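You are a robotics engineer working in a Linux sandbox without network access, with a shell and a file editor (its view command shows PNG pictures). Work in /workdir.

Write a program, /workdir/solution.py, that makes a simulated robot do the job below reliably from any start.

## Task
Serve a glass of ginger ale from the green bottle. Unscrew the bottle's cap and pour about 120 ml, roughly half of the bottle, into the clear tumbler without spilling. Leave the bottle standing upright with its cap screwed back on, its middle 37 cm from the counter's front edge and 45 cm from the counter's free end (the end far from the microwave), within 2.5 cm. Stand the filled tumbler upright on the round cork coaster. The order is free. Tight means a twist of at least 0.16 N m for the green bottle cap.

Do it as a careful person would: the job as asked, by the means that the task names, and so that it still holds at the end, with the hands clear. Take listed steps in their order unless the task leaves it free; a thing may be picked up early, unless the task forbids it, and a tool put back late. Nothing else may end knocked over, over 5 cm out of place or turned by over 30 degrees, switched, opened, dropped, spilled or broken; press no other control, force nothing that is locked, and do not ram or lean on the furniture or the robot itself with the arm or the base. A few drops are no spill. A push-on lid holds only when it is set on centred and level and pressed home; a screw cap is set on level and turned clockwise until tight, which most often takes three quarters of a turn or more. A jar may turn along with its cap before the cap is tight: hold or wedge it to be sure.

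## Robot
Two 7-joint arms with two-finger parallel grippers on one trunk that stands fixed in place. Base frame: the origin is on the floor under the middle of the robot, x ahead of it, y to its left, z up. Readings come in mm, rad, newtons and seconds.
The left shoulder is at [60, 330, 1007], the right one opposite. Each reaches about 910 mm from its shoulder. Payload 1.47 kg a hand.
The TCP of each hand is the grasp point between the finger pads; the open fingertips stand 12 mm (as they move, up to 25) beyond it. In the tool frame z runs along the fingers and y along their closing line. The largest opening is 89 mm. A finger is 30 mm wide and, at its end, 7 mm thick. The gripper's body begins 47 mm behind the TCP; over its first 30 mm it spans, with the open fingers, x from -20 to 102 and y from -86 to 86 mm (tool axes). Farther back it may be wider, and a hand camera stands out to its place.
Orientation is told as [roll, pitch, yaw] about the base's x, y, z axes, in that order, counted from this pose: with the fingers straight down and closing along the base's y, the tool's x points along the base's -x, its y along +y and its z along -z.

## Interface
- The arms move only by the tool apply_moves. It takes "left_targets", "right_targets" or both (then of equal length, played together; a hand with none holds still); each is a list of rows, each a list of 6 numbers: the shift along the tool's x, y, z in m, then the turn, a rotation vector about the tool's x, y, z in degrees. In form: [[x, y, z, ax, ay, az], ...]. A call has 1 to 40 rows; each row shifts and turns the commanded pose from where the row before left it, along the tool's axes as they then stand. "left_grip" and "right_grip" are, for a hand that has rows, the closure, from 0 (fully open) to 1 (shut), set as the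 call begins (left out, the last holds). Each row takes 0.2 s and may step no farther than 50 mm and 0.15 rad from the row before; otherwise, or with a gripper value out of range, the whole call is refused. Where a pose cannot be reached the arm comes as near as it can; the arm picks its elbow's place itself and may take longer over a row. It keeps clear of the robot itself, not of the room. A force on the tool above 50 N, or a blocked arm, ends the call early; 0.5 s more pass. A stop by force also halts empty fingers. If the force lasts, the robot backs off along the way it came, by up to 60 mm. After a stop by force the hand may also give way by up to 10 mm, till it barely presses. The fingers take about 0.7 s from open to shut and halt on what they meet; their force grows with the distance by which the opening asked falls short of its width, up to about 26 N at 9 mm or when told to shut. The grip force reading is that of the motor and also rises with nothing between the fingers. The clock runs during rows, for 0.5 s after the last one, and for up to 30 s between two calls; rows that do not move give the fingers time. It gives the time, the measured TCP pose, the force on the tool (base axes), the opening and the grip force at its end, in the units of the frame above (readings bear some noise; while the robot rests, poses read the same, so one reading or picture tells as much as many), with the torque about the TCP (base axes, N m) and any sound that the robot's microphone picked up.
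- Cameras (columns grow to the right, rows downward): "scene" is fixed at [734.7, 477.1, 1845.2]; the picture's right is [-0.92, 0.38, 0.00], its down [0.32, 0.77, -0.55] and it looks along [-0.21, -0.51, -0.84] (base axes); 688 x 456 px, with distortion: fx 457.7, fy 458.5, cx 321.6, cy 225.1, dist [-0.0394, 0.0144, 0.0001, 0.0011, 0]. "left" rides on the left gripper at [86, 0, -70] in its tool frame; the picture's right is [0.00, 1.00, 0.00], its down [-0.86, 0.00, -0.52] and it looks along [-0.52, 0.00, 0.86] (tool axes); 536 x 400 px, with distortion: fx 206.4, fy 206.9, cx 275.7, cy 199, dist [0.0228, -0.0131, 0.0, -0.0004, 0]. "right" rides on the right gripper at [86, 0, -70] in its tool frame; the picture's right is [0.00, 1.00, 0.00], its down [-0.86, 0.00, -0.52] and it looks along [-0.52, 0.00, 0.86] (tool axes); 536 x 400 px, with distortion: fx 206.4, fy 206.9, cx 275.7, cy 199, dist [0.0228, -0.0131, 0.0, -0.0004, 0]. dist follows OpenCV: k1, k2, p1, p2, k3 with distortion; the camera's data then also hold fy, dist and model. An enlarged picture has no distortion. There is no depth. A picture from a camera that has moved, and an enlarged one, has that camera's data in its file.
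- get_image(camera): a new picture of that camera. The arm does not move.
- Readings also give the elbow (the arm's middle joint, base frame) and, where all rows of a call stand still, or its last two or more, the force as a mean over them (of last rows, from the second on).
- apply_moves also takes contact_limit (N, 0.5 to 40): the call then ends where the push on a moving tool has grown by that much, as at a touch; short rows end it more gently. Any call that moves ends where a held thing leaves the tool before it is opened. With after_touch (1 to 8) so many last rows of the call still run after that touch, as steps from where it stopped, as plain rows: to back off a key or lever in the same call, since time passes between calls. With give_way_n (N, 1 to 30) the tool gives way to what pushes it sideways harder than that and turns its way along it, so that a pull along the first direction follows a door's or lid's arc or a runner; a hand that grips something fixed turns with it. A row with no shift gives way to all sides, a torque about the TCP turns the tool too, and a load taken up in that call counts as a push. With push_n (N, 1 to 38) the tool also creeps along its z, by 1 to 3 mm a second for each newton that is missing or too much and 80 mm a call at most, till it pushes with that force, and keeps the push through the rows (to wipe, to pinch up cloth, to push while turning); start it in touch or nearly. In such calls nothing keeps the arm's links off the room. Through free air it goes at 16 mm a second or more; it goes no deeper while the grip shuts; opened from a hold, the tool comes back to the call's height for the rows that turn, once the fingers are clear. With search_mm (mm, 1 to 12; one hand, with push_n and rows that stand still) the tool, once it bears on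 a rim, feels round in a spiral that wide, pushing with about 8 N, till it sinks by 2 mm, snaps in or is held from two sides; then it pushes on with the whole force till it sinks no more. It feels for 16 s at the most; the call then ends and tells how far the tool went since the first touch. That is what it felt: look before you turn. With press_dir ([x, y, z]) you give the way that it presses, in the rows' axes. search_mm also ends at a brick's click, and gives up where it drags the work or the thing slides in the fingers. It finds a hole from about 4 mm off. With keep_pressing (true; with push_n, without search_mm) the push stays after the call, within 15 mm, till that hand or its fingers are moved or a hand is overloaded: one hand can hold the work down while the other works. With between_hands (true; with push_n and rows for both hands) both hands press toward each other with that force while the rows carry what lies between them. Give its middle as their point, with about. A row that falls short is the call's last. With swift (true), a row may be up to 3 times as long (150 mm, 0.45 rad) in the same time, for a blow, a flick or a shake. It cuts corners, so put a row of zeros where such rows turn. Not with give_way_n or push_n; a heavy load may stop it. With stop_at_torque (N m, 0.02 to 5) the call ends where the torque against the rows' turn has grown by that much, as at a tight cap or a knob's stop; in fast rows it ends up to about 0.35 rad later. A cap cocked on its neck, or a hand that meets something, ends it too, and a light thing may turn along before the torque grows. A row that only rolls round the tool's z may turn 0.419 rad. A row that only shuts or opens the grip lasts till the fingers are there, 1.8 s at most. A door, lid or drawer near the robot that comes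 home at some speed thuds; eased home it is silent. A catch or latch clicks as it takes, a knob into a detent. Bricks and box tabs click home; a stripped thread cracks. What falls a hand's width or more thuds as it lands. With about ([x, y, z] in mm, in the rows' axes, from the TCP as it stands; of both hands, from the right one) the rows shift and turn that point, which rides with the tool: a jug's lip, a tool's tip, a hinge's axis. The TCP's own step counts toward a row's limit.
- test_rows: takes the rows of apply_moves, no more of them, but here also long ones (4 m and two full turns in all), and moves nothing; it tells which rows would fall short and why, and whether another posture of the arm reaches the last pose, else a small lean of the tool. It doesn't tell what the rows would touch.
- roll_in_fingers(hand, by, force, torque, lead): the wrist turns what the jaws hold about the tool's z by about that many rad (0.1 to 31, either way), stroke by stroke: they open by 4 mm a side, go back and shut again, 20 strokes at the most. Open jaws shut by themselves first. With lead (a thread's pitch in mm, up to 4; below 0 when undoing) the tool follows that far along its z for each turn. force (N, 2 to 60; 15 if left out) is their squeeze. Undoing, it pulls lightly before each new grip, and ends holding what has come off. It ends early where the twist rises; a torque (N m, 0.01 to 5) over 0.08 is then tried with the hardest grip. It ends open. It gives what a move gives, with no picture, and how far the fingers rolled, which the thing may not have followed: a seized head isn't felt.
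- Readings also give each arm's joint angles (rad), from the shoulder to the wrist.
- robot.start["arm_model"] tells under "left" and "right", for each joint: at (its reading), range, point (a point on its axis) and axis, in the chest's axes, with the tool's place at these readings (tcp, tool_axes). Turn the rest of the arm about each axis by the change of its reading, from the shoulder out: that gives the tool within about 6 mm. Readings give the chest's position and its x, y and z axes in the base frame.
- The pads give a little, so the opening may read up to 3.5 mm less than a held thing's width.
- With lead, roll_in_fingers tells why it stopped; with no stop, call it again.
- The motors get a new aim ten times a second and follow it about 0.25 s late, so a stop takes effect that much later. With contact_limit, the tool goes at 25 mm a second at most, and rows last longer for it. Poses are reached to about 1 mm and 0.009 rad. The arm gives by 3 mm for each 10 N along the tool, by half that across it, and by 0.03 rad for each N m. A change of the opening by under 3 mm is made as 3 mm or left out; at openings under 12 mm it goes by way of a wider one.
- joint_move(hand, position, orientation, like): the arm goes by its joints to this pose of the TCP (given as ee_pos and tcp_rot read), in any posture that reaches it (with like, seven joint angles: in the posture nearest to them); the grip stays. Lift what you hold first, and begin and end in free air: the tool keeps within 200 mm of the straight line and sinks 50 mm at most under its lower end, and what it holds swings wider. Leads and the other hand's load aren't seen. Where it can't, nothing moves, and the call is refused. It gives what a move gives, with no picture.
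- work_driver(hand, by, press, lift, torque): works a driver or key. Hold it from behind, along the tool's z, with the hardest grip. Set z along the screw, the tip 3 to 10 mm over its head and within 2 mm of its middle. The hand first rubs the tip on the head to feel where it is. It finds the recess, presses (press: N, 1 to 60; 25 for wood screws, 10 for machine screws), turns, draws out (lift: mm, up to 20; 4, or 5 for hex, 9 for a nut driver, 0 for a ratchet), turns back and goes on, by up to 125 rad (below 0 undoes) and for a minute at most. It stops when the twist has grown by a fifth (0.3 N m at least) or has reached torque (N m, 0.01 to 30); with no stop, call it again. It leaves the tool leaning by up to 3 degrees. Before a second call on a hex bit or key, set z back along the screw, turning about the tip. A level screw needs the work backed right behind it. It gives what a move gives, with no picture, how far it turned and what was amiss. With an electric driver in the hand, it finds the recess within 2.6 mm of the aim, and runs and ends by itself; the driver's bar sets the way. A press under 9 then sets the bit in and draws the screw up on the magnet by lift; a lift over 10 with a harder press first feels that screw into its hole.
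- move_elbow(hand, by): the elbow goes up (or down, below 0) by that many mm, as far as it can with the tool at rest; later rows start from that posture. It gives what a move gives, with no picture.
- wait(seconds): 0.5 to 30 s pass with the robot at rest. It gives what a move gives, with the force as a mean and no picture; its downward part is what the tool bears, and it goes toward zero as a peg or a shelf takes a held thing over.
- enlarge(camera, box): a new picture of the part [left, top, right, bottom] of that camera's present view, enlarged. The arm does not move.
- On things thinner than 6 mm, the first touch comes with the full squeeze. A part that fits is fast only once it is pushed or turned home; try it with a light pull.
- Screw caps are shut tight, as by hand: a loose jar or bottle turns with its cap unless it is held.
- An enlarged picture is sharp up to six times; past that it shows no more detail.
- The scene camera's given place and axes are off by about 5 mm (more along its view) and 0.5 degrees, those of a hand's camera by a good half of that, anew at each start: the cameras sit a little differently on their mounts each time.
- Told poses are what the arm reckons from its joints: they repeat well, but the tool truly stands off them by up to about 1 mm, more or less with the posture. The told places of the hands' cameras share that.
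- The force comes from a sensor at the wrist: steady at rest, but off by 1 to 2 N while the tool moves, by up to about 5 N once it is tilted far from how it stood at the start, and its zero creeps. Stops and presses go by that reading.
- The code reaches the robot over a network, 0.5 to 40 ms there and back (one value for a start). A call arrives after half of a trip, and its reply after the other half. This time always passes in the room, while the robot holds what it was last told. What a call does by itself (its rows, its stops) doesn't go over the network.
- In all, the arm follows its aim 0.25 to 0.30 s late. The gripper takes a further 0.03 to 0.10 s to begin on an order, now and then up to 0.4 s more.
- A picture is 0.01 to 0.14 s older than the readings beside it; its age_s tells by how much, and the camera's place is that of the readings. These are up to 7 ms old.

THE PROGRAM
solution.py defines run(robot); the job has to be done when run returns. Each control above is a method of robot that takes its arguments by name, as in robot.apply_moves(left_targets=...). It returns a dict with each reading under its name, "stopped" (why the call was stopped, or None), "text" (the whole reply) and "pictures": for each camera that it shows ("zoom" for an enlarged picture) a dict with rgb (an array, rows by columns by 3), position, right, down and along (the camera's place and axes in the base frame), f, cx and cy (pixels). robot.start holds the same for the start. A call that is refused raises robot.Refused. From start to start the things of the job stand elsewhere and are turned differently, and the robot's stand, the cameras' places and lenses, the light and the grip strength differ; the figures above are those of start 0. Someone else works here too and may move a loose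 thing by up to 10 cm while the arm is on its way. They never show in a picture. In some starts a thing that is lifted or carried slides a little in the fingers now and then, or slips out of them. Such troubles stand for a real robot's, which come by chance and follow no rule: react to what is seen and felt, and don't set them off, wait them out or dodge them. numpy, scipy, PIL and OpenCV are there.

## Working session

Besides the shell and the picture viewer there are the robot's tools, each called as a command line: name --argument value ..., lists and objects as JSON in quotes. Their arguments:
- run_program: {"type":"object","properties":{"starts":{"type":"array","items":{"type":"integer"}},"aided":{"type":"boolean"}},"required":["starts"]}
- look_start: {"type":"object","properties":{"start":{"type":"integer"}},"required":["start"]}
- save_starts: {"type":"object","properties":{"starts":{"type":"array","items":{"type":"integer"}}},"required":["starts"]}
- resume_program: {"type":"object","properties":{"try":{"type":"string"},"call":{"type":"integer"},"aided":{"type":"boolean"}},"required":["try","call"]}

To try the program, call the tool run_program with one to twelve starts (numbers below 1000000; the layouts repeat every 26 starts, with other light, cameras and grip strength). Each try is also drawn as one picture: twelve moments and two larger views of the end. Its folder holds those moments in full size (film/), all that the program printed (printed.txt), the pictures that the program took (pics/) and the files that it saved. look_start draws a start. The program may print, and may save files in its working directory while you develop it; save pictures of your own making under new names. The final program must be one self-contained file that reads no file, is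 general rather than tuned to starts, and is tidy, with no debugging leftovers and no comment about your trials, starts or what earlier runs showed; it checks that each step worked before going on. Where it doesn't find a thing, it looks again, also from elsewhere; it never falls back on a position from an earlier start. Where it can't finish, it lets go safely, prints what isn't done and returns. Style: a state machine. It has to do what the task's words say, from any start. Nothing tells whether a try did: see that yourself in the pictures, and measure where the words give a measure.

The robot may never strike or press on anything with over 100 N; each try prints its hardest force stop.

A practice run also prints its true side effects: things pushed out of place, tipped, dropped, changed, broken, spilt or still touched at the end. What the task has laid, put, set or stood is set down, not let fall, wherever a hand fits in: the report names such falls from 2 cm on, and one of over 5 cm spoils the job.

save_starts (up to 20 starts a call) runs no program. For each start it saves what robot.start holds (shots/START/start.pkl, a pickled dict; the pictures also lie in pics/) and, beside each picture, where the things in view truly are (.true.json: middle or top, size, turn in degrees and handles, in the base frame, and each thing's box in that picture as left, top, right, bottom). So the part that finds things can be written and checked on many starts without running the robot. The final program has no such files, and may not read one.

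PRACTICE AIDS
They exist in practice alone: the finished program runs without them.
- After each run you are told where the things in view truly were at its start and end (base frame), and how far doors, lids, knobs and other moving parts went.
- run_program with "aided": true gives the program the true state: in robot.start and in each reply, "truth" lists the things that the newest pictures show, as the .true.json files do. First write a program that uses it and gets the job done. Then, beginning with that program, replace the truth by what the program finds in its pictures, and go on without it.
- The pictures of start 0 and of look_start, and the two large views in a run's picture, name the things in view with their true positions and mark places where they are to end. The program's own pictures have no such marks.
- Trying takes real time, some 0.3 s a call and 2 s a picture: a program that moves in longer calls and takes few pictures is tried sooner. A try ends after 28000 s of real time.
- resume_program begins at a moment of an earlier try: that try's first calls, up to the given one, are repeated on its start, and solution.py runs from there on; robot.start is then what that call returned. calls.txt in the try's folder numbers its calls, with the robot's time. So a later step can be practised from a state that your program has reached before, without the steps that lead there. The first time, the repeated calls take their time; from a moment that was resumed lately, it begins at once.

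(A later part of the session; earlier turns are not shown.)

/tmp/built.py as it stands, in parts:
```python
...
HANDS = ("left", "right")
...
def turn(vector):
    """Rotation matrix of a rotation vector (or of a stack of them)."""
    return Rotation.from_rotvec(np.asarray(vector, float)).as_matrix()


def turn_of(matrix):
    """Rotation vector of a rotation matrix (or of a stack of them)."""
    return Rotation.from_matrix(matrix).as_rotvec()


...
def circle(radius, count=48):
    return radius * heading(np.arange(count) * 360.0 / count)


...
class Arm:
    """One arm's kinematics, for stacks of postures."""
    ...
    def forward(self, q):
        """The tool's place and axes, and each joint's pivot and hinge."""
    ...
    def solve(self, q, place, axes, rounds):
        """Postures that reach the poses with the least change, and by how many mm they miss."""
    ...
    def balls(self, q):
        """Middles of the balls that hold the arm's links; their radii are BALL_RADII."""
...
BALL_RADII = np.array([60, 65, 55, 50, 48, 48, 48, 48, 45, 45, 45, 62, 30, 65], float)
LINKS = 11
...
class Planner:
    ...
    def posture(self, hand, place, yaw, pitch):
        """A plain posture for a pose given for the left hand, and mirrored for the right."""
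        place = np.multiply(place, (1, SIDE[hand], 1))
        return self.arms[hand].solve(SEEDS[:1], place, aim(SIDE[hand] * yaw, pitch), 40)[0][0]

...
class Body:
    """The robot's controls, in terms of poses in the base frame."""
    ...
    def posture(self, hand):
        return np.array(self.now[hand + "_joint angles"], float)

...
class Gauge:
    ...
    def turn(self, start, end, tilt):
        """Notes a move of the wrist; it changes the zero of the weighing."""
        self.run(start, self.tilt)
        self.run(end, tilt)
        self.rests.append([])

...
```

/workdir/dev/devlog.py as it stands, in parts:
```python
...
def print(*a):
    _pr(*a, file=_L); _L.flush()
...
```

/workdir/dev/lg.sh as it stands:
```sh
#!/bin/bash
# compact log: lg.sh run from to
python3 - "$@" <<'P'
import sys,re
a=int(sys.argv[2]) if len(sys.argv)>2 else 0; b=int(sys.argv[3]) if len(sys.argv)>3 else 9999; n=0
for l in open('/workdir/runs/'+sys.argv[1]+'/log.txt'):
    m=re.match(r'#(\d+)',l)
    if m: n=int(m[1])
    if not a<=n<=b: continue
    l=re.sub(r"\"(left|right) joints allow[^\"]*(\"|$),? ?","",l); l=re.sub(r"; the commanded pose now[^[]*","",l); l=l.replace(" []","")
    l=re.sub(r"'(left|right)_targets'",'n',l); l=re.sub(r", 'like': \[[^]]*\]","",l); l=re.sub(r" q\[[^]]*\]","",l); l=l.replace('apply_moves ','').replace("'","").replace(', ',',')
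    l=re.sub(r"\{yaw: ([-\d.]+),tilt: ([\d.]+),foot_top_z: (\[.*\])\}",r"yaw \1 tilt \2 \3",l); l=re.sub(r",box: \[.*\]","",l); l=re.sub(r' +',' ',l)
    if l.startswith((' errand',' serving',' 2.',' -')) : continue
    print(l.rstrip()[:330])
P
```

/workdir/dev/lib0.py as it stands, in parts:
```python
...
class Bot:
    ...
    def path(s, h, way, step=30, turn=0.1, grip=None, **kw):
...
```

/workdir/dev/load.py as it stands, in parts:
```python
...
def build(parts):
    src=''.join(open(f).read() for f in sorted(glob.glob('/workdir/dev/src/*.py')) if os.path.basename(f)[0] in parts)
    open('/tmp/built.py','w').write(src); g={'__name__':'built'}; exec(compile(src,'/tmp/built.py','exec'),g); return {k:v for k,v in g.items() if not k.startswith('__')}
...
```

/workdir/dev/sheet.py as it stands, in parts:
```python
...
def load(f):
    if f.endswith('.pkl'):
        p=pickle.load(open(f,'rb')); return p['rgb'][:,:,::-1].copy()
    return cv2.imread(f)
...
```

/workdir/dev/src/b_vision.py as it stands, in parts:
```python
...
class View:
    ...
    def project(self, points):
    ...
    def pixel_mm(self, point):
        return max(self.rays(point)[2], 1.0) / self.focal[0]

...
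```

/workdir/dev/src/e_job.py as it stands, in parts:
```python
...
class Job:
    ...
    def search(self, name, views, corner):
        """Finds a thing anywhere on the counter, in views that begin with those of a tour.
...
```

View /workdir/runs/015_start1/film.png

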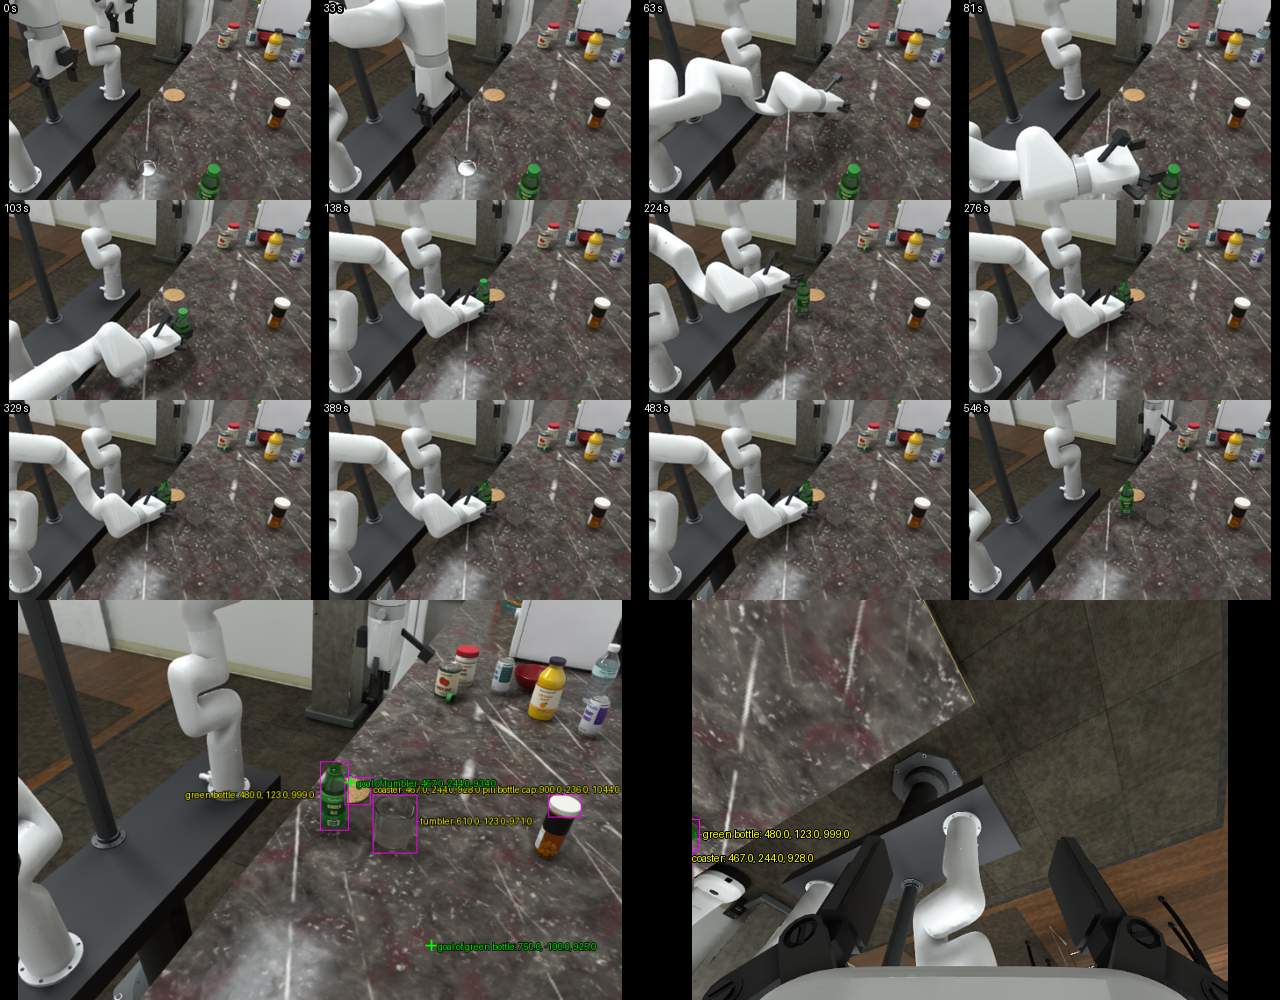

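```bash
cd /workdir/dev; grep -l 'hardest press' /workdir/runs/01[345]*/log.txt; n=$(grep -m1 'hardest press' /workdir/runs/015_start1/log.txt | cut -d' ' -f1 | tr -d '#'); echo $n; grep -E "^#($((n-2))|$((n-1))|$n|$((n+1))) " /workdir/runs/015_start1/log.txt | cut -c1-600; grep -o 'hardest press[^]]*far: [0-9]*' /workdir/runs/015_start1/log.txt | uniq -c;  echo; ./lg.sh 015_start2 88 100 | cut -c1-200; echo; ./lg.sh 015_start6 88 109 | cut -c1-200; echo; ./lg.sh 015_start9 130 139 | cut -c1-330
```

```text
/workdir/runs/015_start1/log.txt
57
#55 t=113.6 (28s) apply_moves {'right_targets': 22, 'contact_limit': 1.8} | r p[459.3, 120.0, 1011.7] w51.1 F[-0.4, 0.1, -2.6] T[-0.08, 0.08, -0.12] q[2.51, -1.47, -1.42, 2.3, 0.72, -0.26, -2.12]  ["right joints allow a turn about the tool's z of: [6.109, -3.316]", 'the right forearm leant on something, up to 5 N']
#56 t=114.7 (4s) wait {'seconds': 0.5} | l p[349.7, 520.1, 1215.1] w88.8 F[-0.16, 0.08, -0.18] T[-0.03, -0.02, 0.0] q[0.23, -0.4, -0.55, 1.63, -0.21, 1.85, 0.18] | r p[460.1, 119.4, 1011.7] w51.1 F[-0.33, 0.03, -2.76] T[-0.04, 0.08, -0.12] q[2.51, -1.47, -1.42, 2.3, 0.72, -0.26, -2.12]  ['the right forearm leant on something, up to 6 N']
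#57 t=116.0 (4s) apply_moves {'right_targets': 11, 'contact_limit': 3.5} | r p[459.4, 119.6, 1009.4] w51.1 F[-0.4, 0.2, -2.7] T[-0.06, 0.08, -0.11] q[2.51, -1.47, -1.43, 2.3, 0.7, -0.26, -2.13] STOP stopped in row 4 (right hand): the arm was blocked (forearm on something outside); the commanded pose is now the measured one ["right joints allow a turn about the tool's z of: [6.109, -3.316]", 'the right forearm leant on something, up to 57 N', 'hardest press of base, trunk or arm so far: 56 N', 'stops so far: 1', 'stopped in row 4 (right hand): the arm was blocked (forearm on something outside);
#58 t=117.0 (3s) wait {'seconds': 0.5} | l p[349.2, 520.4, 1215.1] w88.8 F[-0.13, 0.2, -0.08] T[-0.02, -0.04, -0.01] q[0.23, -0.4, -0.55, 1.63, -0.21, 1.85, 0.18] | r p[459.6, 119.5, 1009.4] w51.1 F[-0.26, 0.1, -2.71] T[-0.06, 0.08, -0.11] q[2.51, -1.47, -1.43, 2.3, 0.7, -0.26, -2.13]  ['the right forearm leant on something, up to 18 N', 'hardest press of base, trunk or arm so far: 56 N', 'stops so far: 1']
      2 hardest press of base, trunk or arm so far: 56 N', 'stops so far: 1
    220 hardest press of base, trunk or arm so far: 56 N', 'stops so far: 2

#88 t=229.4 (3s) wait {seconds: 0.5} | l p[350.0,520.0,1214.7] w29.5 F[-0.19,-0.24,0.01] T[0.03,-0.03,0.01] | r p[459.3,121.4,1011.5] w52.7 F[0.71,1.43,-2.58] T[-0.01,0.01,0.09]
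#89 t=231.7 (9s) {n: 5,contact_limit: 1.8} | r p[501.4,132.5,1011.1] w52.7 F[0.6,1.0,-2.3] T[-0.02,0.01,0.05]
 truth green bottle [ 501. 133. 1025.] yaw -97.0 tilt 0 [951.0,1100.0]
#90 t=232.7 (5s) wait {seconds: 0.5} | l p[350.0,520.0,1214.7] w29.5 F[-0.1,-0.04,0.11] T[0.0,-0.02,0.01] | r p[500.9,132.6,1010.9] w52.7 F[0.61,1.37,-2.31] T[0.0,0.01,0.08]
#91 t=232.7 (2s) enlarge {camera: right}
 find tumbler 1 [([612.0,120.2,924.0],1.75),([612.0,120.2,924.0],1.75),([592.6,132.5,924.0],0.35),([623.6,144.5,924.0],0.28)]
#92 t=232.7 (3s) get_image {camera: right}
 neck_shift (array([0.18,0.17,0. ]),np.float64(0.5109449658663042))
#93 t=234.8 (10s) {n: 6,contact_limit: 1.8} | r p[508.9,131.2,1021.2] w52.7 F[0.8,1.3,-2.3] T[-0.03,0.01,0.1] STOP stopped in row 6 (right hand): the force on the tool changed by as much as was asked[
 truth green bottle [ 515. 131. 1033.] yaw -97.0 tilt 30 [955.0,1112.0]
 !! #93 pour TROUBLE the bottle has sunk or met something while it was tilted
pour: the bottle has sunk or met something while it was tilted
===== put_back
#94 t=236.4 (33s) {n: 5} | r p[499.8,131.9,1045.9] w52.7 F[0.8,1.4,-2.4] T[-0.02,0.01,0.09]
 truth green bottle [ 500. 132. 1060.] yaw -97.0 tilt 0 [985.0,1135.0]
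#95 t=237.4 (6s) wait {seconds: 0.5} | l p[350.0,520.0,1214.7] w29.5 F[-0.03,-0.06,0.09] T[0.01,-0.02,0.01] | r p[499.9,131.9,1045.9] w52.7 F[0.72,1.39,-2.28] T[-0.02,0.0,0.07]
#96 t=239.3 (7s) {n: 4,contact_limit: 1.8} | r p[499.7,131.6,1011.0] w52.7 F[0.5,1.6,-2.3] T[-0.03,0.0,0.05]
 truth green bottle [ 500. 132. 1025.] yaw -97.0 tilt 0 [951.0,1100.0]
#97 t=240.3 (3s) wait {seconds: 0.5} | l p[350.0,520.0,1214.7] w29.5 F[0.0,-0.02,0.07] T[0.0,-0.01,0.01] | r p[499.8,131.6,1011.4] w52.7 F[0.65,1.45,-2.26] T[-0.04,0.01,0.1]
#98 t=242.5 (9s) {n: 5,contact_limit: 1.8} | r p[460.2,121.7,1011.7] w52.7 F[0.9,1.3,-2.6] T[0.03,0.0,0.12]
 truth green bottle [ 460. 122. 1026.] yaw -93.0 tilt 0 [951.0,1100.0]
#99 t=243.5 (4s) wait {seconds: 0.5} | l p[350.0,520.0,1214.7] w29.5 F[-0.12,-0.26,0.01] T[0.03,-0.05,0.01] | r p[459.6,121.3,1011.4] w52.7 F[0.84,1.49,-2.43] T[-0.01,0.01,0.08]
#100 t=246.0 (10s) {n: 10,contact_limit: 3.5} | r p[459.9,121.3,985.4] w52.7 F[1.2,1.8,-0.6] T[-0.01,0.02,0.13] STOP stopped in row 10 (right hand): the force on the tool changed by as much as was ask
 truth green bottle [ 460. 122. 1000.] yaw -93.0 tilt 0 [925.0,1074.0]

#88 t=235.2 (4s) wait {seconds: 0.5} | l p[350.3,520.2,1214.9] w29.9 F[0.03,-0.54,-0.19] T[0.06,-0.01,-0.01] | r p[499.3,132.0,1012.7] w52.0 F[0.3,0.21,-2.36] T[0.03,0.01,0.06]
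#89 t=235.2 (4s) enlarge {camera: right}
 find tumbler 1 [([609.4,120.5,925.0],2.08),([609.4,120.5,925.0],2.08),([636.0,106.8,925.0],0.42),([595.2,144.8,925.0],0.19)]
#90 t=235.2 (3s) get_image {camera: right}
 neck_shift (array([ -8.47, -1.65,-23.21]),np.float64(0.6182132803190213))
#91 t=238.0 (12s) {n: 6,contact_limit: 1.8} | r p[512.6,139.8,1042.6] w51.7 F[0.3,0.0,-2.7] T[0.08,-0.01,0.05] STOP stopped in row 5 (right hand): the force on the tool changed by as much as was asked
 truth green bottle [ 507. 139. 1029.] yaw -83.0 tilt 24 [947.0,1111.0]
 !! #91 pour TROUBLE the bottle has sunk or met something while it was tilted
pour: the bottle has sunk or met something while it was tilted
===== put_back
#92 t=239.5 (8s) {n: 5} | r p[498.7,140.9,1070.5] w51.7 F[0.1,-0.4,-2.5] T[0.04,0.01,0.02]
 truth green bottle [ 499. 140. 1056.] yaw -81.0 tilt 2 [980.0,1131.0]
#93 t=240.6 (4s) wait {seconds: 0.5} | l p[350.3,520.2,1214.9] w29.9 F[0.02,-0.28,-0.14] T[0.07,0.02,-0.01] | r p[498.7,140.9,1070.2] w51.7 F[0.42,-0.03,-2.48] T[0.06,0.01,0.05]
#94 t=243.7 (13s) {n: 6,contact_limit: 1.8} | r p[498.5,140.9,1014.6] w51.7 F[0.9,0.3,-0.3] T[0.01,-0.01,0.08] STOP stopped in row 6 (right hand): the force on the tool changed by as much as was asked
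 truth green bottle [ 499. 140. 1000.] yaw -81.0 tilt 2 [925.0,1075.0]
#95 t=244.7 (4s) wait {seconds: 0.5} | l p[350.3,520.2,1214.9] w29.9 F[0.15,-0.26,-0.19] T[0.04,0.01,-0.01] | r p[498.5,140.9,1014.6] w51.7 F[0.91,0.15,-0.22] T[0.02,0.0,0.09]
#96 t=245.8 (4s) {n: 11,contact_limit: 3.5} | r p[498.4,141.0,1014.6] w51.7 F[1.0,0.2,0.6] T[-0.04,0.01,0.11] STOP stopped in row 3 (right hand): the force on the tool changed by as much as was asked[
#97 t=246.8 (4s) wait {seconds: 0.5} | l p[350.3,520.2,1214.9] w29.9 F[0.13,-0.34,-0.11] T[0.03,0.03,-0.01] | r p[498.5,141.0,1014.6] w51.7 F[1.01,0.33,0.3] T[0.0,0.0,0.06]
#98 t=247.7 (5s) {n: 1,right_grip: 0.19} | r p[498.4,141.0,1014.6] w72.1 F[0.71,0.15,-0.01] T[0.03,0.02,0.08]
 truth green bottle [500. 142. 999.] yaw -81.0 tilt 0 [925.0,1074.0]
#99 t=247.7 (3s) enlarge {camera: right}
 find bottle 1 [([500.2,140.0,925.9],1.73),([499.7,139.6,925.9],1.45)]
#100 t=249.7 (10s) {n: 6,contact_limit: 4.0} | r p[500.3,139.8,987.0] w72.4 F[0.6,0.1,-0.1] T[0.03,0.02,0.09]
#101 t=250.7 (4s) wait {seconds: 0.5} | l p[350.2,520.2,1214.9] w29.9 F[0.16,-0.33,-0.21] T[0.06,0.02,-0.01] | r p[500.2,139.9,987.3] w72.4 F[0.54,0.11,-0.12] T[0.05,0.02,0.08]
#102 t=252.4 (7s) {n: 1,right_grip: 1.0} | r p[499.8,140.1,987.4] w51.7 F[0.34,0.16,-0.03] T[0.01,-0.01,0.04]
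 truth green bottle [ 501. 142. 1000.] yaw -82.0 tilt 0 [925.0,1074.0]
#103 t=253.9 (7s) {n: 3,contact_limit: 9.0} | r p[499.6,139.7,1012.4] w51.7 F[0.6,0.2,-2.6] T[0.06,0.03,0.08]
 truth green bottle [ 501. 141. 1025.] yaw -82.0 tilt 0 [950.0,1099.0]
#104 t=254.9 (4s) wait {seconds: 0.5} | l p[350.3,520.2,1214.9] w29.9 F[0.09,-0.41,-0.16] T[0.08,0.01,-0.01] | r p[499.6,139.7,1012.1] w51.7 F[0.56,0.21,-2.51] T[0.03,0.02,0.06]
#105 t=255.7 (3s) {n: 1,contact_limit: 1.8} | r p[498.8,141.1,1013.3] w51.7 F[0.5,0.2,-2.4] T[0.03,0.02,0.08]
 truth green bottle [ 500. 143. 1026.] yaw -82.0 tilt 0 [951.0,1100.0]
#106 t=256.7 (4s) wait {seconds: 0.5} | l p[350.3,520.2,1214.9] w29.9 F[0.13,-0.42,-0.19] T[0.05,0.01,-0.01] | r p[499.0,140.9,1013.3] w51.7 F[0.54,0.09,-2.52] T[0.04,0.02,0.08]
#107 t=258.8 (9s) {n: 4,contact_limit: 1.8} | r p[467.2,118.5,1012.7] w51.7 F[0.8,0.2,-2.7] T[0.08,0.03,0.12]
 truth green bottle [ 468. 120. 1025.] yaw -78.0 tilt 1 [950.0,1100.0]
#108 t=259.8 (4s) wait {seconds: 0.5} | l p[350.3,520.2,1214.9] w29.9 F[0.02,-0.26,-0.36] T[0.02,0.0,-0.02] | r p[467.1,119.0,1012.8] w51.7 F[0.68,0.23,-2.66] T[0.08,0.02,0.07]
#109 t=262.3 (10s) {n: 10,contact_limit: 3.5} | r p[466.7,119.3,987.3] w51.7 F[-0.1,0.2,0.0] T[-0.05,0.04,0.02] STOP stopped in row 10 (right hand): the force on the tool changed by as much as was ask
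 truth green bottle [ 468. 121. 1000.] yaw -78.0 tilt 0 [925.0,1074.0]

#130 t=256.1 (21s) {n: 21} | l p[467.2,27.0,1133.2] w30.0 F[0.4,0.3,-0.5] T[-0.06,0.07,-0.01]
 truth green bottle cap [ 467. 26. 1114.] yaw -121.0 tilt 1 [1106.0,1122.0]
#131 t=256.1 (3s) enlarge {camera: left}
 neck [-3.62 6.19 0. ] 0.67
#132 t=258.4 (9s) {n: 8} | l p[467.1,27.7,1133.4] w30.0 F[0.5,0.0,-0.3] T[-0.02,0.08,0.01]
#133 t=258.4 (2s) enlarge {camera: left}
 neck [-3.34 4.11 0. ] 0.45
 neck at [463.28 32.45 924.55]
#134 t=259.3 (3s) {n: 1} | l p[463.0,32.2,1124.5] w30.0 F[0.1,0.2,-0.4] T[-0.02,0.03,0.0]
 truth green bottle cap [ 463. 32. 1105.] yaw 58.0 tilt 1 [1098.0,1113.0]
#135 t=260.6 (5s) {n: 4,contact_limit: 5.0} | l p[463.3,32.6,1106.2] w30.0 F[0.5,0.2,-0.5] T[-0.04,0.07,-0.01]
 truth green bottle cap [ 463. 33. 1087.] yaw 59.0 tilt 1 [1079.0,1095.0]
#136 t=278.3 (69s) {n: 2,push_n: 8.0,search_mm: 4.0} | l p[463.7,32.0,1094.9] w30.0 F[-0.22,1.02,7.19] T[0.09,0.09,0.01] [the left tool went since the first touch: [0.3,-0.1,-0.1]]
 truth green bottle cap [ 463. 32. 1076.] yaw 58.0 tilt 0 [1068.0,1083.0]
#137 t=280.9 (12s) {n: 10,push_n: 5.0} | l p[463.6,31.7,1093.7] w30.0 F[-0.6,3.1,3.8] T[-0.02,0.12,0.02]
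 truth green bottle cap [ 463. 31. 1075.] yaw -91.0 tilt 1 [1067.0,1083.0]
#138 t=330.4 (157s) roll_in_fingers {hand: left,by: 20.0,force: 40.0,lead: 3.0,torque: 0.32} | l p[463.5,32.3,1091.8] w45.2 F[0.07,0.38,-0.57] T[-0.07,0.0,-0.01] STOP the twist at the wrist rose to the torque asked for [fingers rolled: 9.774,strokes: 6,stopped: the twist at the wrist rose to the torque asked for]
 truth green bottle cap [ 463. 32. 1070.] yaw 54.0 tilt 0 [1063.0,1078.0]
 !! #138 recap TROUBLE the cap has not screwed home
recap: the cap has not screwed home
===== recover
#139 t=331.1 (3s) {n: 1,left_grip: 0.48} | l p[463.6,32.3,1091.8] w45.2 F[0.18,0.41,-0.59] T[-0.07,0.03,0.0]
```

```bash
cd /workdir/dev; cat > t_amt.py <<'E'
#!/usr/bin/env python3
import sys,glob,re,numpy as np
for d in sorted(sum((glob.glob('/workdir/runs/%s_start*'%a) for a in sys.argv[1:]),[]),key=lambda s:int(s.split('start')[1])):
    L=open(d+'/log.txt').read().split('\n'); st=None; seq=[]; rolled=[]; pv=''
    for l in L:
        if l.startswith('====='): st=l[6:]
        m=re.match(r"#(\d+) .* wait .*\| r p(\[[^]]*\]) w([\d.]+) F(\[[^]]*\])",l)
        if m: seq.append((st,int(m[1]),np.array(eval(m[2])),float(m[3]),-eval(m[4])[2]))
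        m=re.search(r"fingers rolled: (\d[\d.]*)",l)
        if m: rolled.append(float(m[1]))
        if l.startswith('poured'): pv=l
    # weight before: first aloft wait in the last pour minus the tare of the hold; after: aloft before set-down minus open fingers
    P=[i for i,s in enumerate(seq) if s[0]=='pour']; B=[i for i,s in enumerate(seq) if s[0]=='put_back']
    if not P or not B: continue
    i=max(k for k in P if seq[k-1][0]!='pour'); before=seq[i+1][4]-seq[i-1][4]
    j=B[-1]; after=seq[j-2][4]-seq[j][4]
    W=[float(re.search(r' N ([-\d.]+)',l)[1]) for l in L if 'weigh tilt' in l]
    print(d.split('/')[-1],'before %.2f after %.2f diff %.2f'%(before,after,before-after),'| same pose %.2f'%(seq[i+1][4]-seq[j-2][4]),pv,rolled,np.round(np.diff(W)*100).astype(int).tolist())
E
python3 t_amt.py 014 015; grep -E '^#(4[4-9]|5[0-9]|6[0-2]) ' /workdir/runs/015_start1/log.txt | grep -v enlarge | sed -e 's/T\[[^]]*\]//g' -e 's/| l p[^|]*//' | cut -c1-230; grep -A3 errand /workdir/runs/015_start1/log.txt | sed -n 5,9p | cut -c1-420
```

```text
014_start0 before 1.67 after 1.15 diff 0.52 | same pose 0.94 poured 120.8 level 105.5 V0 223.6 [15.516] [-10, -2, -33, -11, -4, 30, -8, -6]
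015_start1 before 2.43 after 1.29 diff 1.14 | same pose 1.10 poured 121.0 level 105.25 V0 222.7 [] [-9, -3, -15, -9, -3, -27, -10, -6, -1]
015_start2 before 2.54 after 1.01 diff 1.53 | same pose 1.68 poured 120.8 level 105.25 V0 206.3 [9.861] [-4, -1, -27, -8, -10, -28, -7, -7, -12]
015_start3 before 2.71 after 1.18 diff 1.53 | same pose 1.25 poured 120.3 level 104.0 V0 221.4 [9.687] [-12, 0, -11, -12, -7, -13, -12, -6, -14]
014_start4 before 2.37 after 1.46 diff 0.91 | same pose 1.26  [9.861] [-8, -4, -23, -10, -4, -20, -13, -3, -19]
014_start5 before 2.84 after 1.00 diff 1.84 | same pose 1.40  [9.844] [-4, -6, -30, -6, -5, -26, -11, -7, 3]
015_start6 before 2.40 after 1.14 diff 1.26 | same pose 1.27 poured 121.1 level 105.25 V0 222.2 [9.844] [-8, -2, -13, -4, -7, -23, -7, -6, -1]
015_start7 before 2.72 after 1.29 diff 1.43 | same pose 1.00 poured 122.0 level 105.25 V0 224.5 [9.844] [-13, -3, -28, -9, -6, -15, -9, -6]
015_start8 before 2.72 after 1.09 diff 1.63 | same pose 1.22 poured 120.5 level 105.25 V0 219.7 [9.791] [-7, -3, -29, -11, -4, -24, -6, -5, -9]
015_start9 before 2.57 after 1.08 diff 1.49 | same pose 1.51 poured 120.6 level 105.25 V0 224.0 [9.774, 9.774] [-10, -3, -38, -11, -5, -37, -9, -6, -23]
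015_start10 before 2.42 after 1.37 diff 1.05 | same pose 1.04 poured 120.3 level 105.25 V0 227.6 [9.861] [-15, -6, -33, -10, -5, -3, -10, -5]
015_start11 before 2.27 after 1.10 diff 1.17 | same pose 1.31 poured 120.5 level 105.0 V0 223.4 [] [-9, -5, -26, -10, -6, -8, -9, -6]
015_start12 before 2.51 after 1.15 diff 1.36 | same pose 1.54 poured 121.5 level 105.5 V0 223.4 [9.739] [-8, -3, -3, -12, -5, -13, -9, -11, -58]
015_start13 before 2.59 after 0.86 diff 1.73 | same pose 1.35 poured 120.7 level 98.0 V0 209.8 [9.774] [-12, -4, 0, -10, -6, -23, -9, -7]
015_start14 before 2.57 after 1.54 diff 1.03 | same pose 1.26 poured 120.5 level 105.25 V0 222.8 [9.669] [-8, -3, -30, -12, -4, -12, -11, -8, -9]
#44 t=87.0 (8s) apply_moves {'right_targets': 9, 'contact_limit': 4.0} | r p[749.7, -198.2, 984.5] w88.8 F[-0.5, 0.0, -0.8]  q[2.14, -1.42, -1.56, 1.89, 0.76, -0.1, -2.18]  ["right joints allow a turn about the tool's z of: [5.585
#46 t=88.2 (3s) wait {'seconds': 0.5} | r p[749.6, -198.2, 984.8] w88.8 F[-0.45, 0.1, -0.5]  q[2.14, -1.42, -1.56, 1.89, 0.76, -0.1, -2.18]  
#47 t=89.9 (4s) apply_moves {'right_targets': 1, 'right_grip': 1.0} | r p[749.4, -197.8, 984.9] w51.6 F[-0.57, 0.2, -0.45]  q[2.14, -1.42, -1.56, 1.89, 0.76, -0.1, -2.18]  ["right joints allow a turn about the tool's z of: [5.585,
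#50 t=91.5 (4s) wait {'seconds': 0.5} | r p[749.5, -197.8, 984.9] w51.6 F[-0.59, 0.18, -0.45]  q[2.14, -1.42, -1.56, 1.89, 0.76, -0.1, -2.18]  
#51 t=93.1 (3s) apply_moves {'right_targets': 3, 'contact_limit': 9.0} | r p[749.9, -198.6, 1010.2] w51.6 F[-0.3, 0.1, -3.2]  q[2.14, -1.34, -1.55, 1.87, 0.85, -0.07, -2.19]  ["right joints allow a turn about the tool's z of: [5.5
#52 t=94.1 (3s) wait {'seconds': 0.5} | r p[749.8, -198.6, 1010.4] w51.6 F[-0.31, 0.1, -2.98]  q[2.14, -1.34, -1.55, 1.87, 0.85, -0.07, -2.19]  
#53 t=103.5 (21s) apply_moves {'right_targets': 22, 'contact_limit': 1.8} | r p[603.9, -36.8, 1011.0] w51.1 F[-0.2, 0.1, -2.7]  q[2.19, -1.41, -1.44, 2.21, 0.81, -0.17, -2.18]  ["right joints allow a turn about the tool's z of: [5
#54 t=104.5 (4s) wait {'seconds': 0.5} | r p[604.2, -37.2, 1010.8] w51.1 F[-0.18, 0.02, -2.84]  q[2.19, -1.41, -1.45, 2.21, 0.81, -0.17, -2.18]  
#55 t=113.6 (28s) apply_moves {'right_targets': 22, 'contact_limit': 1.8} | r p[459.3, 120.0, 1011.7] w51.1 F[-0.4, 0.1, -2.6]  q[2.51, -1.47, -1.42, 2.3, 0.72, -0.26, -2.12]  ["right joints allow a turn about the tool's z of: [6.
#56 t=114.7 (4s) wait {'seconds': 0.5} | r p[460.1, 119.4, 1011.7] w51.1 F[-0.33, 0.03, -2.76]  q[2.51, -1.47, -1.42, 2.3, 0.72, -0.26, -2.12]  ['the right forearm leant on something, up to 6 N']
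#57 t=116.0 (4s) apply_moves {'right_targets': 11, 'contact_limit': 3.5} | r p[459.4, 119.6, 1009.4] w51.1 F[-0.4, 0.2, -2.7]  q[2.51, -1.47, -1.43, 2.3, 0.7, -0.26, -2.13] STOP stopped in row 4 (right hand): the arm was blocked (
#58 t=117.0 (3s) wait {'seconds': 0.5} | r p[459.6, 119.5, 1009.4] w51.1 F[-0.26, 0.1, -2.71]  q[2.51, -1.47, -1.43, 2.3, 0.7, -0.26, -2.13]  ['the right forearm leant on something, up to 18 N', 'hardest press of base, trunk or ar
#59 t=118.3 (4s) apply_moves {'right_targets': 10, 'contact_limit': 3.5} | r p[460.2, 119.7, 1008.1] w51.1 F[-0.4, 0.2, -2.7]  q[2.51, -1.47, -1.43, 2.3, 0.69, -0.26, -2.13] STOP stopped in row 4 (right hand): the arm was blocked 
#60 t=119.3 (3s) wait {'seconds': 0.5} | r p[460.4, 119.7, 1008.1] w51.1 F[-0.35, 0.17, -2.75]  q[2.51, -1.47, -1.43, 2.3, 0.69, -0.26, -2.13]  ['the right forearm leant on something, up to 20 N', 'hardest press of base, trunk or 
#61 t=120.5 (5s) apply_moves {'right_targets': 1, 'right_grip': 0.0} | r p[461.7, 119.2, 1007.9] w88.8 F[-0.39, 0.17, -0.9]  q[2.51, -1.47, -1.43, 2.3, 0.69, -0.26, -2.13]  ["right joints allow a turn about the tool's z of: [6.109
#62 t=121.6 (6s) apply_moves {'right_targets': 3} | r p[451.3, 39.7, 1015.7] w88.8 F[-0.4, 0.1, -0.6]  q[2.19, -1.38, -1.4, 2.48, 0.72, -0.11, -2.08]  ["right joints allow a turn about the tool's z of: [5.585, -2.793]", 'hardest p
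--
   errand ('bottle', array([460., 120., 923.]), namespace(hand='right', grip=Grip(height=61.0, pitch=5.0, width=52.0, cost=0.0), first=np.float64(46.0904303914068), last=np.float64(83.37989535031511), via=array([604.28, -37.57, 923.45]), posture=array([ 1.79, -0.9 , -1.41,  1.99,  0.99,  0.17, -1.91]), cost=np.float64(1.0132343003630693))) 
   serving namespace(hand='right', grip=Grip(height=61.0, pitch=5.0, width=52.0, cost=0.0), station=array([460., 120., 923.]), first=np.float64(88.37989535031511), yaw=np.float64(84.0), posture=array([-0.08, -0.15,  0.43,  2.21,  1.73,  1.23, -2.07]), cost=np.float64(11.263736463002864))
===== transfer
#37 t=75.0 (8s) joint_move {'hand': 'left', 'like': [0.27, -0.41, -0.58, 1.63, -0.23, 1.86, 0.19]} | l p[349.8, 520.0, 1215.1] w88.8 F[0.0, 0.4, 0.0] T[-0.06, 0.01, -0.02] q[0.23, -0.4, -0.55, 1.63, -0.22, 1.85, 0.18]  
```

```bash
cd /workdir/dev; cat > t_links.py <<'E'
from load import *
import re
G=build('abcd'); globals().update(G)
for d in sorted(sum((glob.glob('/workdir/runs/%s_start*'%a) for a in sys.argv[1:]),[]),key=lambda s:int(s.split('start')[1])):
    st=pickle.load(open(d+'/start.pkl','rb'))
    arms={h[0]:Arm(st['arm_model'][h],st['chest position'],st['chest axes']) for h in HANDS}
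    T=open(d+'/log.txt').read()
    corner=np.array([float(x) for x in re.search(r'corner \[([^]]*)\]',T)[1].split()])
    rows=[]
    for l in T.split('\n'):
        m=re.match(r'#(\d+)',l)
        if not m: continue
        for h,q in re.findall(r'\| (l|r) p\[[^|]*? q(\[[^]]*\])',l):
            q=np.array(eval(q)); b=arms[h].balls(q[None])[0]
            ins=(b[:,:2]-corner[:2]).min(1); gap=(np.hypot(np.minimum(ins,0),np.maximum(b[:,2]-925,0))-BALL_RADII)[:LINKS]
            rows.append((round(gap.min()),int(m[1]),h,int(gap.argmin()),'LEANT' if 'leant' in l else '',gap[:8].min().round(),q))
    rows.sort(key=lambda r:r[0]); r=rows[0]; r2=min(rows,key=lambda r:r[5])
    print(d.split('/')[-1],r[:5],'arm only',r2[5],r2[1],r2[6])
E
python3 t_links.py 014 015; cat > /tmp/t.py <<'E'
import sys; sys.path.insert(0,'/workdir/dev')
from load import *
G=build('abcd'); globals().update(G)
st=pickle.load(open('/workdir/runs/015_start1/start.pkl','rb'))
arm=Arm(st['arm_model']['right'],st['chest position'],st['chest axes'])
q=np.array([[ 1.79, -0.9 , -1.41,  1.99,  0.99,  0.17, -1.91]])
for qq in ([2.14,-1.42,-1.56,1.89,0.76,-0.1,-2.18],[2.14,-1.34,-1.55,1.87,0.85,-0.07,-2.19],[2.19,-1.41,-1.44,2.21,0.81,-0.17,-2.18],[2.51,-1.47,-1.42,2.3,0.72,-0.26,-2.12]):
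    p,a,_,_=arm.forward(np.array([qq])); p0,a0,_,_=arm.forward(q); sw=turn_of(a@a0.transpose(0,2,1))
    for s in np.linspace(0,1,10)[1:]: q,_=arm.solve(q,p0+s*(p-p0),turn(s*sw)@a0,3)
    print(q[0],(arm.balls(q)[0,:8,2]-925-BALL_RADII[:8]).round(),'\n  real',qq,(arm.balls(np.array([qq]))[0,:8,2]-925-BALL_RADII[:8]).round(),arm.balls(np.array([qq]))[0,1:4].round().tolist())
E
python3 /tmp/t.py; grep -E '^#(3[7-9]|4[0-4]) ' /workdir/runs/015_start1/log.txt | grep -v enlarge | sed -e 's/T\[[^]]*\]//g'  | cut -c1-230
```

```text
014_start0 (26, 94, 'r', 10, '') arm only 40.0 169 [-2.   -0.68  1.88  2.2   2.65  1.17 -2.26]
015_start1 (26, 208, 'r', 10, '') arm only 32.0 44 [ 2.14 -1.42 -1.56  1.89  0.76 -0.1  -2.18]
015_start2 (28, 119, 'r', 10, '') arm only 45.0 45 [-0.52  0.67  0.    1.56  1.54  1.46 -2.23]
015_start3 (27, 18, 'r', 10, '') arm only 31.0 150 [ 0.11  0.8   0.34  1.4   1.18  1.57 -2.15]
014_start4 (29, 181, 'r', 10, '') arm only 32.0 58 [ 0.63  0.76 -0.63  1.59  2.06  1.46 -2.17]
014_start5 (25, 74, 'r', 10, '') arm only 40.0 168 [-0.36  0.64  0.15  1.62  1.48  1.4  -2.25]
015_start6 (30, 113, 'r', 10, '') arm only 62.0 173 [-1.51 -0.61  1.91  2.13  2.28  1.45 -2.2 ]
015_start7 (28, 122, 'r', 10, '') arm only 31.0 49 [ 0.55  0.82 -0.71  1.54  1.92  1.79 -2.17]
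015_start8 (27, 32, 'r', 10, '') arm only 63.0 19 [-0.24  0.34  0.17  2.06  2.06  1.   -2.53]
015_start9 (26, 207, 'r', 10, '') arm only 33.0 49 [-0.12  0.78  0.23  1.41  1.64  1.06 -2.21]
015_start10 (27, 122, 'r', 10, '') arm only 45.0 164 [-0.2   0.58  0.31  1.74  1.67  1.09 -2.34]
015_start11 (25, 247, 'r', 10, '') arm only 35.0 247 [-1.56 -0.7   2.09  2.    2.54  1.18 -2.24]
015_start12 (27, 92, 'r', 10, '') arm only 31.0 19 [ 0.46  0.81 -0.52  1.45  2.23  1.09 -2.18]
015_start13 (27, 71, 'r', 10, '') arm only 37.0 161 [-0.13  0.72  0.25  1.51  1.65  1.07 -2.25]
015_start14 (27, 166, 'r', 10, '') arm only 35.0 50 [-0.27  0.73  0.11  1.47  1.48  1.41 -2.19]
[ 2.14 -1.4  -1.56  1.87  0.9  -0.08 -2.3 ] [ 47.  68.  89.  91.  90.  87.  44. 125.] 
  real [2.14, -1.42, -1.56, 1.89, 0.76, -0.1, -2.18] [ 44.  62.  81.  83.  83.  80.  32. 122.] [[260.0, -546.0, 1052.0], [347.0, -561.0, 1061.0], [394.0, -503.0, 1058.0]]
[ 2.14 -1.33 -1.55  1.86  0.92 -0.06 -2.25] [ 58.  89. 115. 116. 114. 111.  64. 149.] 
  real [2.14, -1.34, -1.55, 1.87, 0.85, -0.07, -2.19] [ 56.  85. 110. 112. 110. 107.  58. 148.] [[258.0, -542.0, 1075.0], [343.0, -558.0, 1090.0], [392.0, -501.0, 1087.0]]
[ 2.2  -1.4  -1.43  2.18  0.95 -0.16 -2.31] [ 50.  73. 101. 107. 111. 112.  73. 155.] 
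  real [2.19, -1.41, -1.44, 2.21, 0.81, -0.17, -2.18] [ 49.  71.  97. 102. 105. 106.  61. 151.] [[270.0, -535.0, 1061.0], [355.0, -517.0, 1077.0], [377.0, -445.0, 1077.0]]
[ 2.52 -1.5  -1.38  2.26  0.93 -0.28 -2.33] [ 38.  49.  76.  89.  98. 105.  72. 153.] 
  real [2.51, -1.47, -1.42, 2.3, 0.72, -0.26, -2.12] [ 41.  54.  80.  88.  93.  97.  53. 147.] [[325.0, -460.0, 1044.0], [397.0, -410.0, 1060.0], [388.0, -335.0, 1063.0]]
#37 t=75.0 (8s) joint_move {'hand': 'left', 'like': [0.27, -0.41, -0.58, 1.63, -0.23, 1.86, 0.19]} | l p[349.8, 520.0, 1215.1] w88.8 F[0.0, 0.4, 0.0]  q[0.23, -0.4, -0.55, 1.63, -0.22, 1.85, 0.18]  
#38 t=77.7 (6s) joint_move {'hand': 'right', 'like': [0.27, -0.41, -0.58, 1.63, -0.23, 1.86, 0.19]} | r p[349.2, -520.7, 1214.9] w88.8 F[0.0, 0.0, -0.4]  q[0.23, -0.41, -0.55, 1.63, -0.22, 1.85, 0.18]  
#39 t=80.8 (8s) joint_move {'hand': 'right', 'like': [1.79, -0.9, -1.41, 1.99, 0.99, 0.17, -1.91]} | r p[693.2, -251.7, 1148.5] w88.8 F[-0.3, 0.1, -0.4]  q[1.8, -0.94, -1.4, 2.0, 0.94, 0.14, -1.88]  
#41 t=82.5 (3s) apply_moves {'right_targets': 4} | r p[693.5, -256.3, 992.0] w88.8 F[-0.3, 0.1, -0.4]  q[1.87, -1.37, -1.53, 2.11, 0.82, -0.03, -2.19]  ["right joints allow a turn about the tool's z of: [5.585, -2.618]"]
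#44 t=87.0 (8s) apply_moves {'right_targets': 9, 'contact_limit': 4.0} | r p[749.7, -198.2, 984.5] w88.8 F[-0.5, 0.0, -0.8]  q[2.14, -1.42, -1.56, 1.89, 0.76, -0.1, -2.18]  ["right joints allow a turn about the tool's z of: [5.585
```

```bash
cd /workdir/dev; cat > t_ball.py <<'E'
from load import *
G=build('abcd'); globals().update(G)
ims=[]
for s in (0,5):
    st=pickle.load(open('/workdir/shots/%d/start.pkl'%s,'rb'))
    b=Body(types.SimpleNamespace(start=st,Refused=Exception)); v=b.first_views['scene']
    im=cv2.resize(v.rgb[:,:,::-1].copy(),None,fx=1.5,fy=1.5)
    for h in HANDS:
        q=b.posture(h)[None]; B=b.arms[h].balls(q)[0]; _,_,pv,hg=b.arms[h].forward(q)
        for m,r in zip(B[:LINKS],BALL_RADII):
            cv2.circle(im,tuple((v.project(m)*1.5).astype(int)),int(1.5*r/v.pixel_mm(m)),(0,0,255),1)
        for k in (-150,-100,-50,50,100,150):
            cv2.circle(im,tuple((v.project(pv[0,3]+k*hg[0,3])*1.5).astype(int)),3,(255,0,0) if k>0 else (0,160,0),-1)
    ims.append(im[:,330:1030][:680] if im.shape[0]>=680 else cv2.resize(im,(700,680)))
cv2.imwrite('/workdir/my/a.png',np.hstack([cv2.resize(i,(800,780)) for i in ims]))
st=pickle.load(open('/workdir/runs/015_start1/start.pkl','rb'))
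arm=Arm(st['arm_model']['right'],st['chest position'],st['chest axes'])
_,_,pv,hg=arm.forward(np.array([[2.51,-1.47,-1.42,2.3,0.72,-0.26,-2.12]])); print(pv,hg)
E
python3 t_ball.py
```

```text
[[[  60.1  -330.1  1007.  ]
  [  60.1  -330.1  1007.  ]
  [ 295.41 -502.27 1036.48]
  [ 325.32 -459.86 1044.31]
  [ 363.97 -112.02 1073.  ]
  [ 363.97 -112.02 1073.  ]
  [ 439.3   -26.97 1025.37]]] [[[ 0.    0.    1.  ]
  [-0.59 -0.81  0.  ]
  [ 0.8  -0.59  0.1 ]
  [-0.17 -0.06  0.98]
  [-0.11  0.99  0.04]
  [ 0.52  0.02  0.85]
  [ 0.11  0.99 -0.09]]]
```

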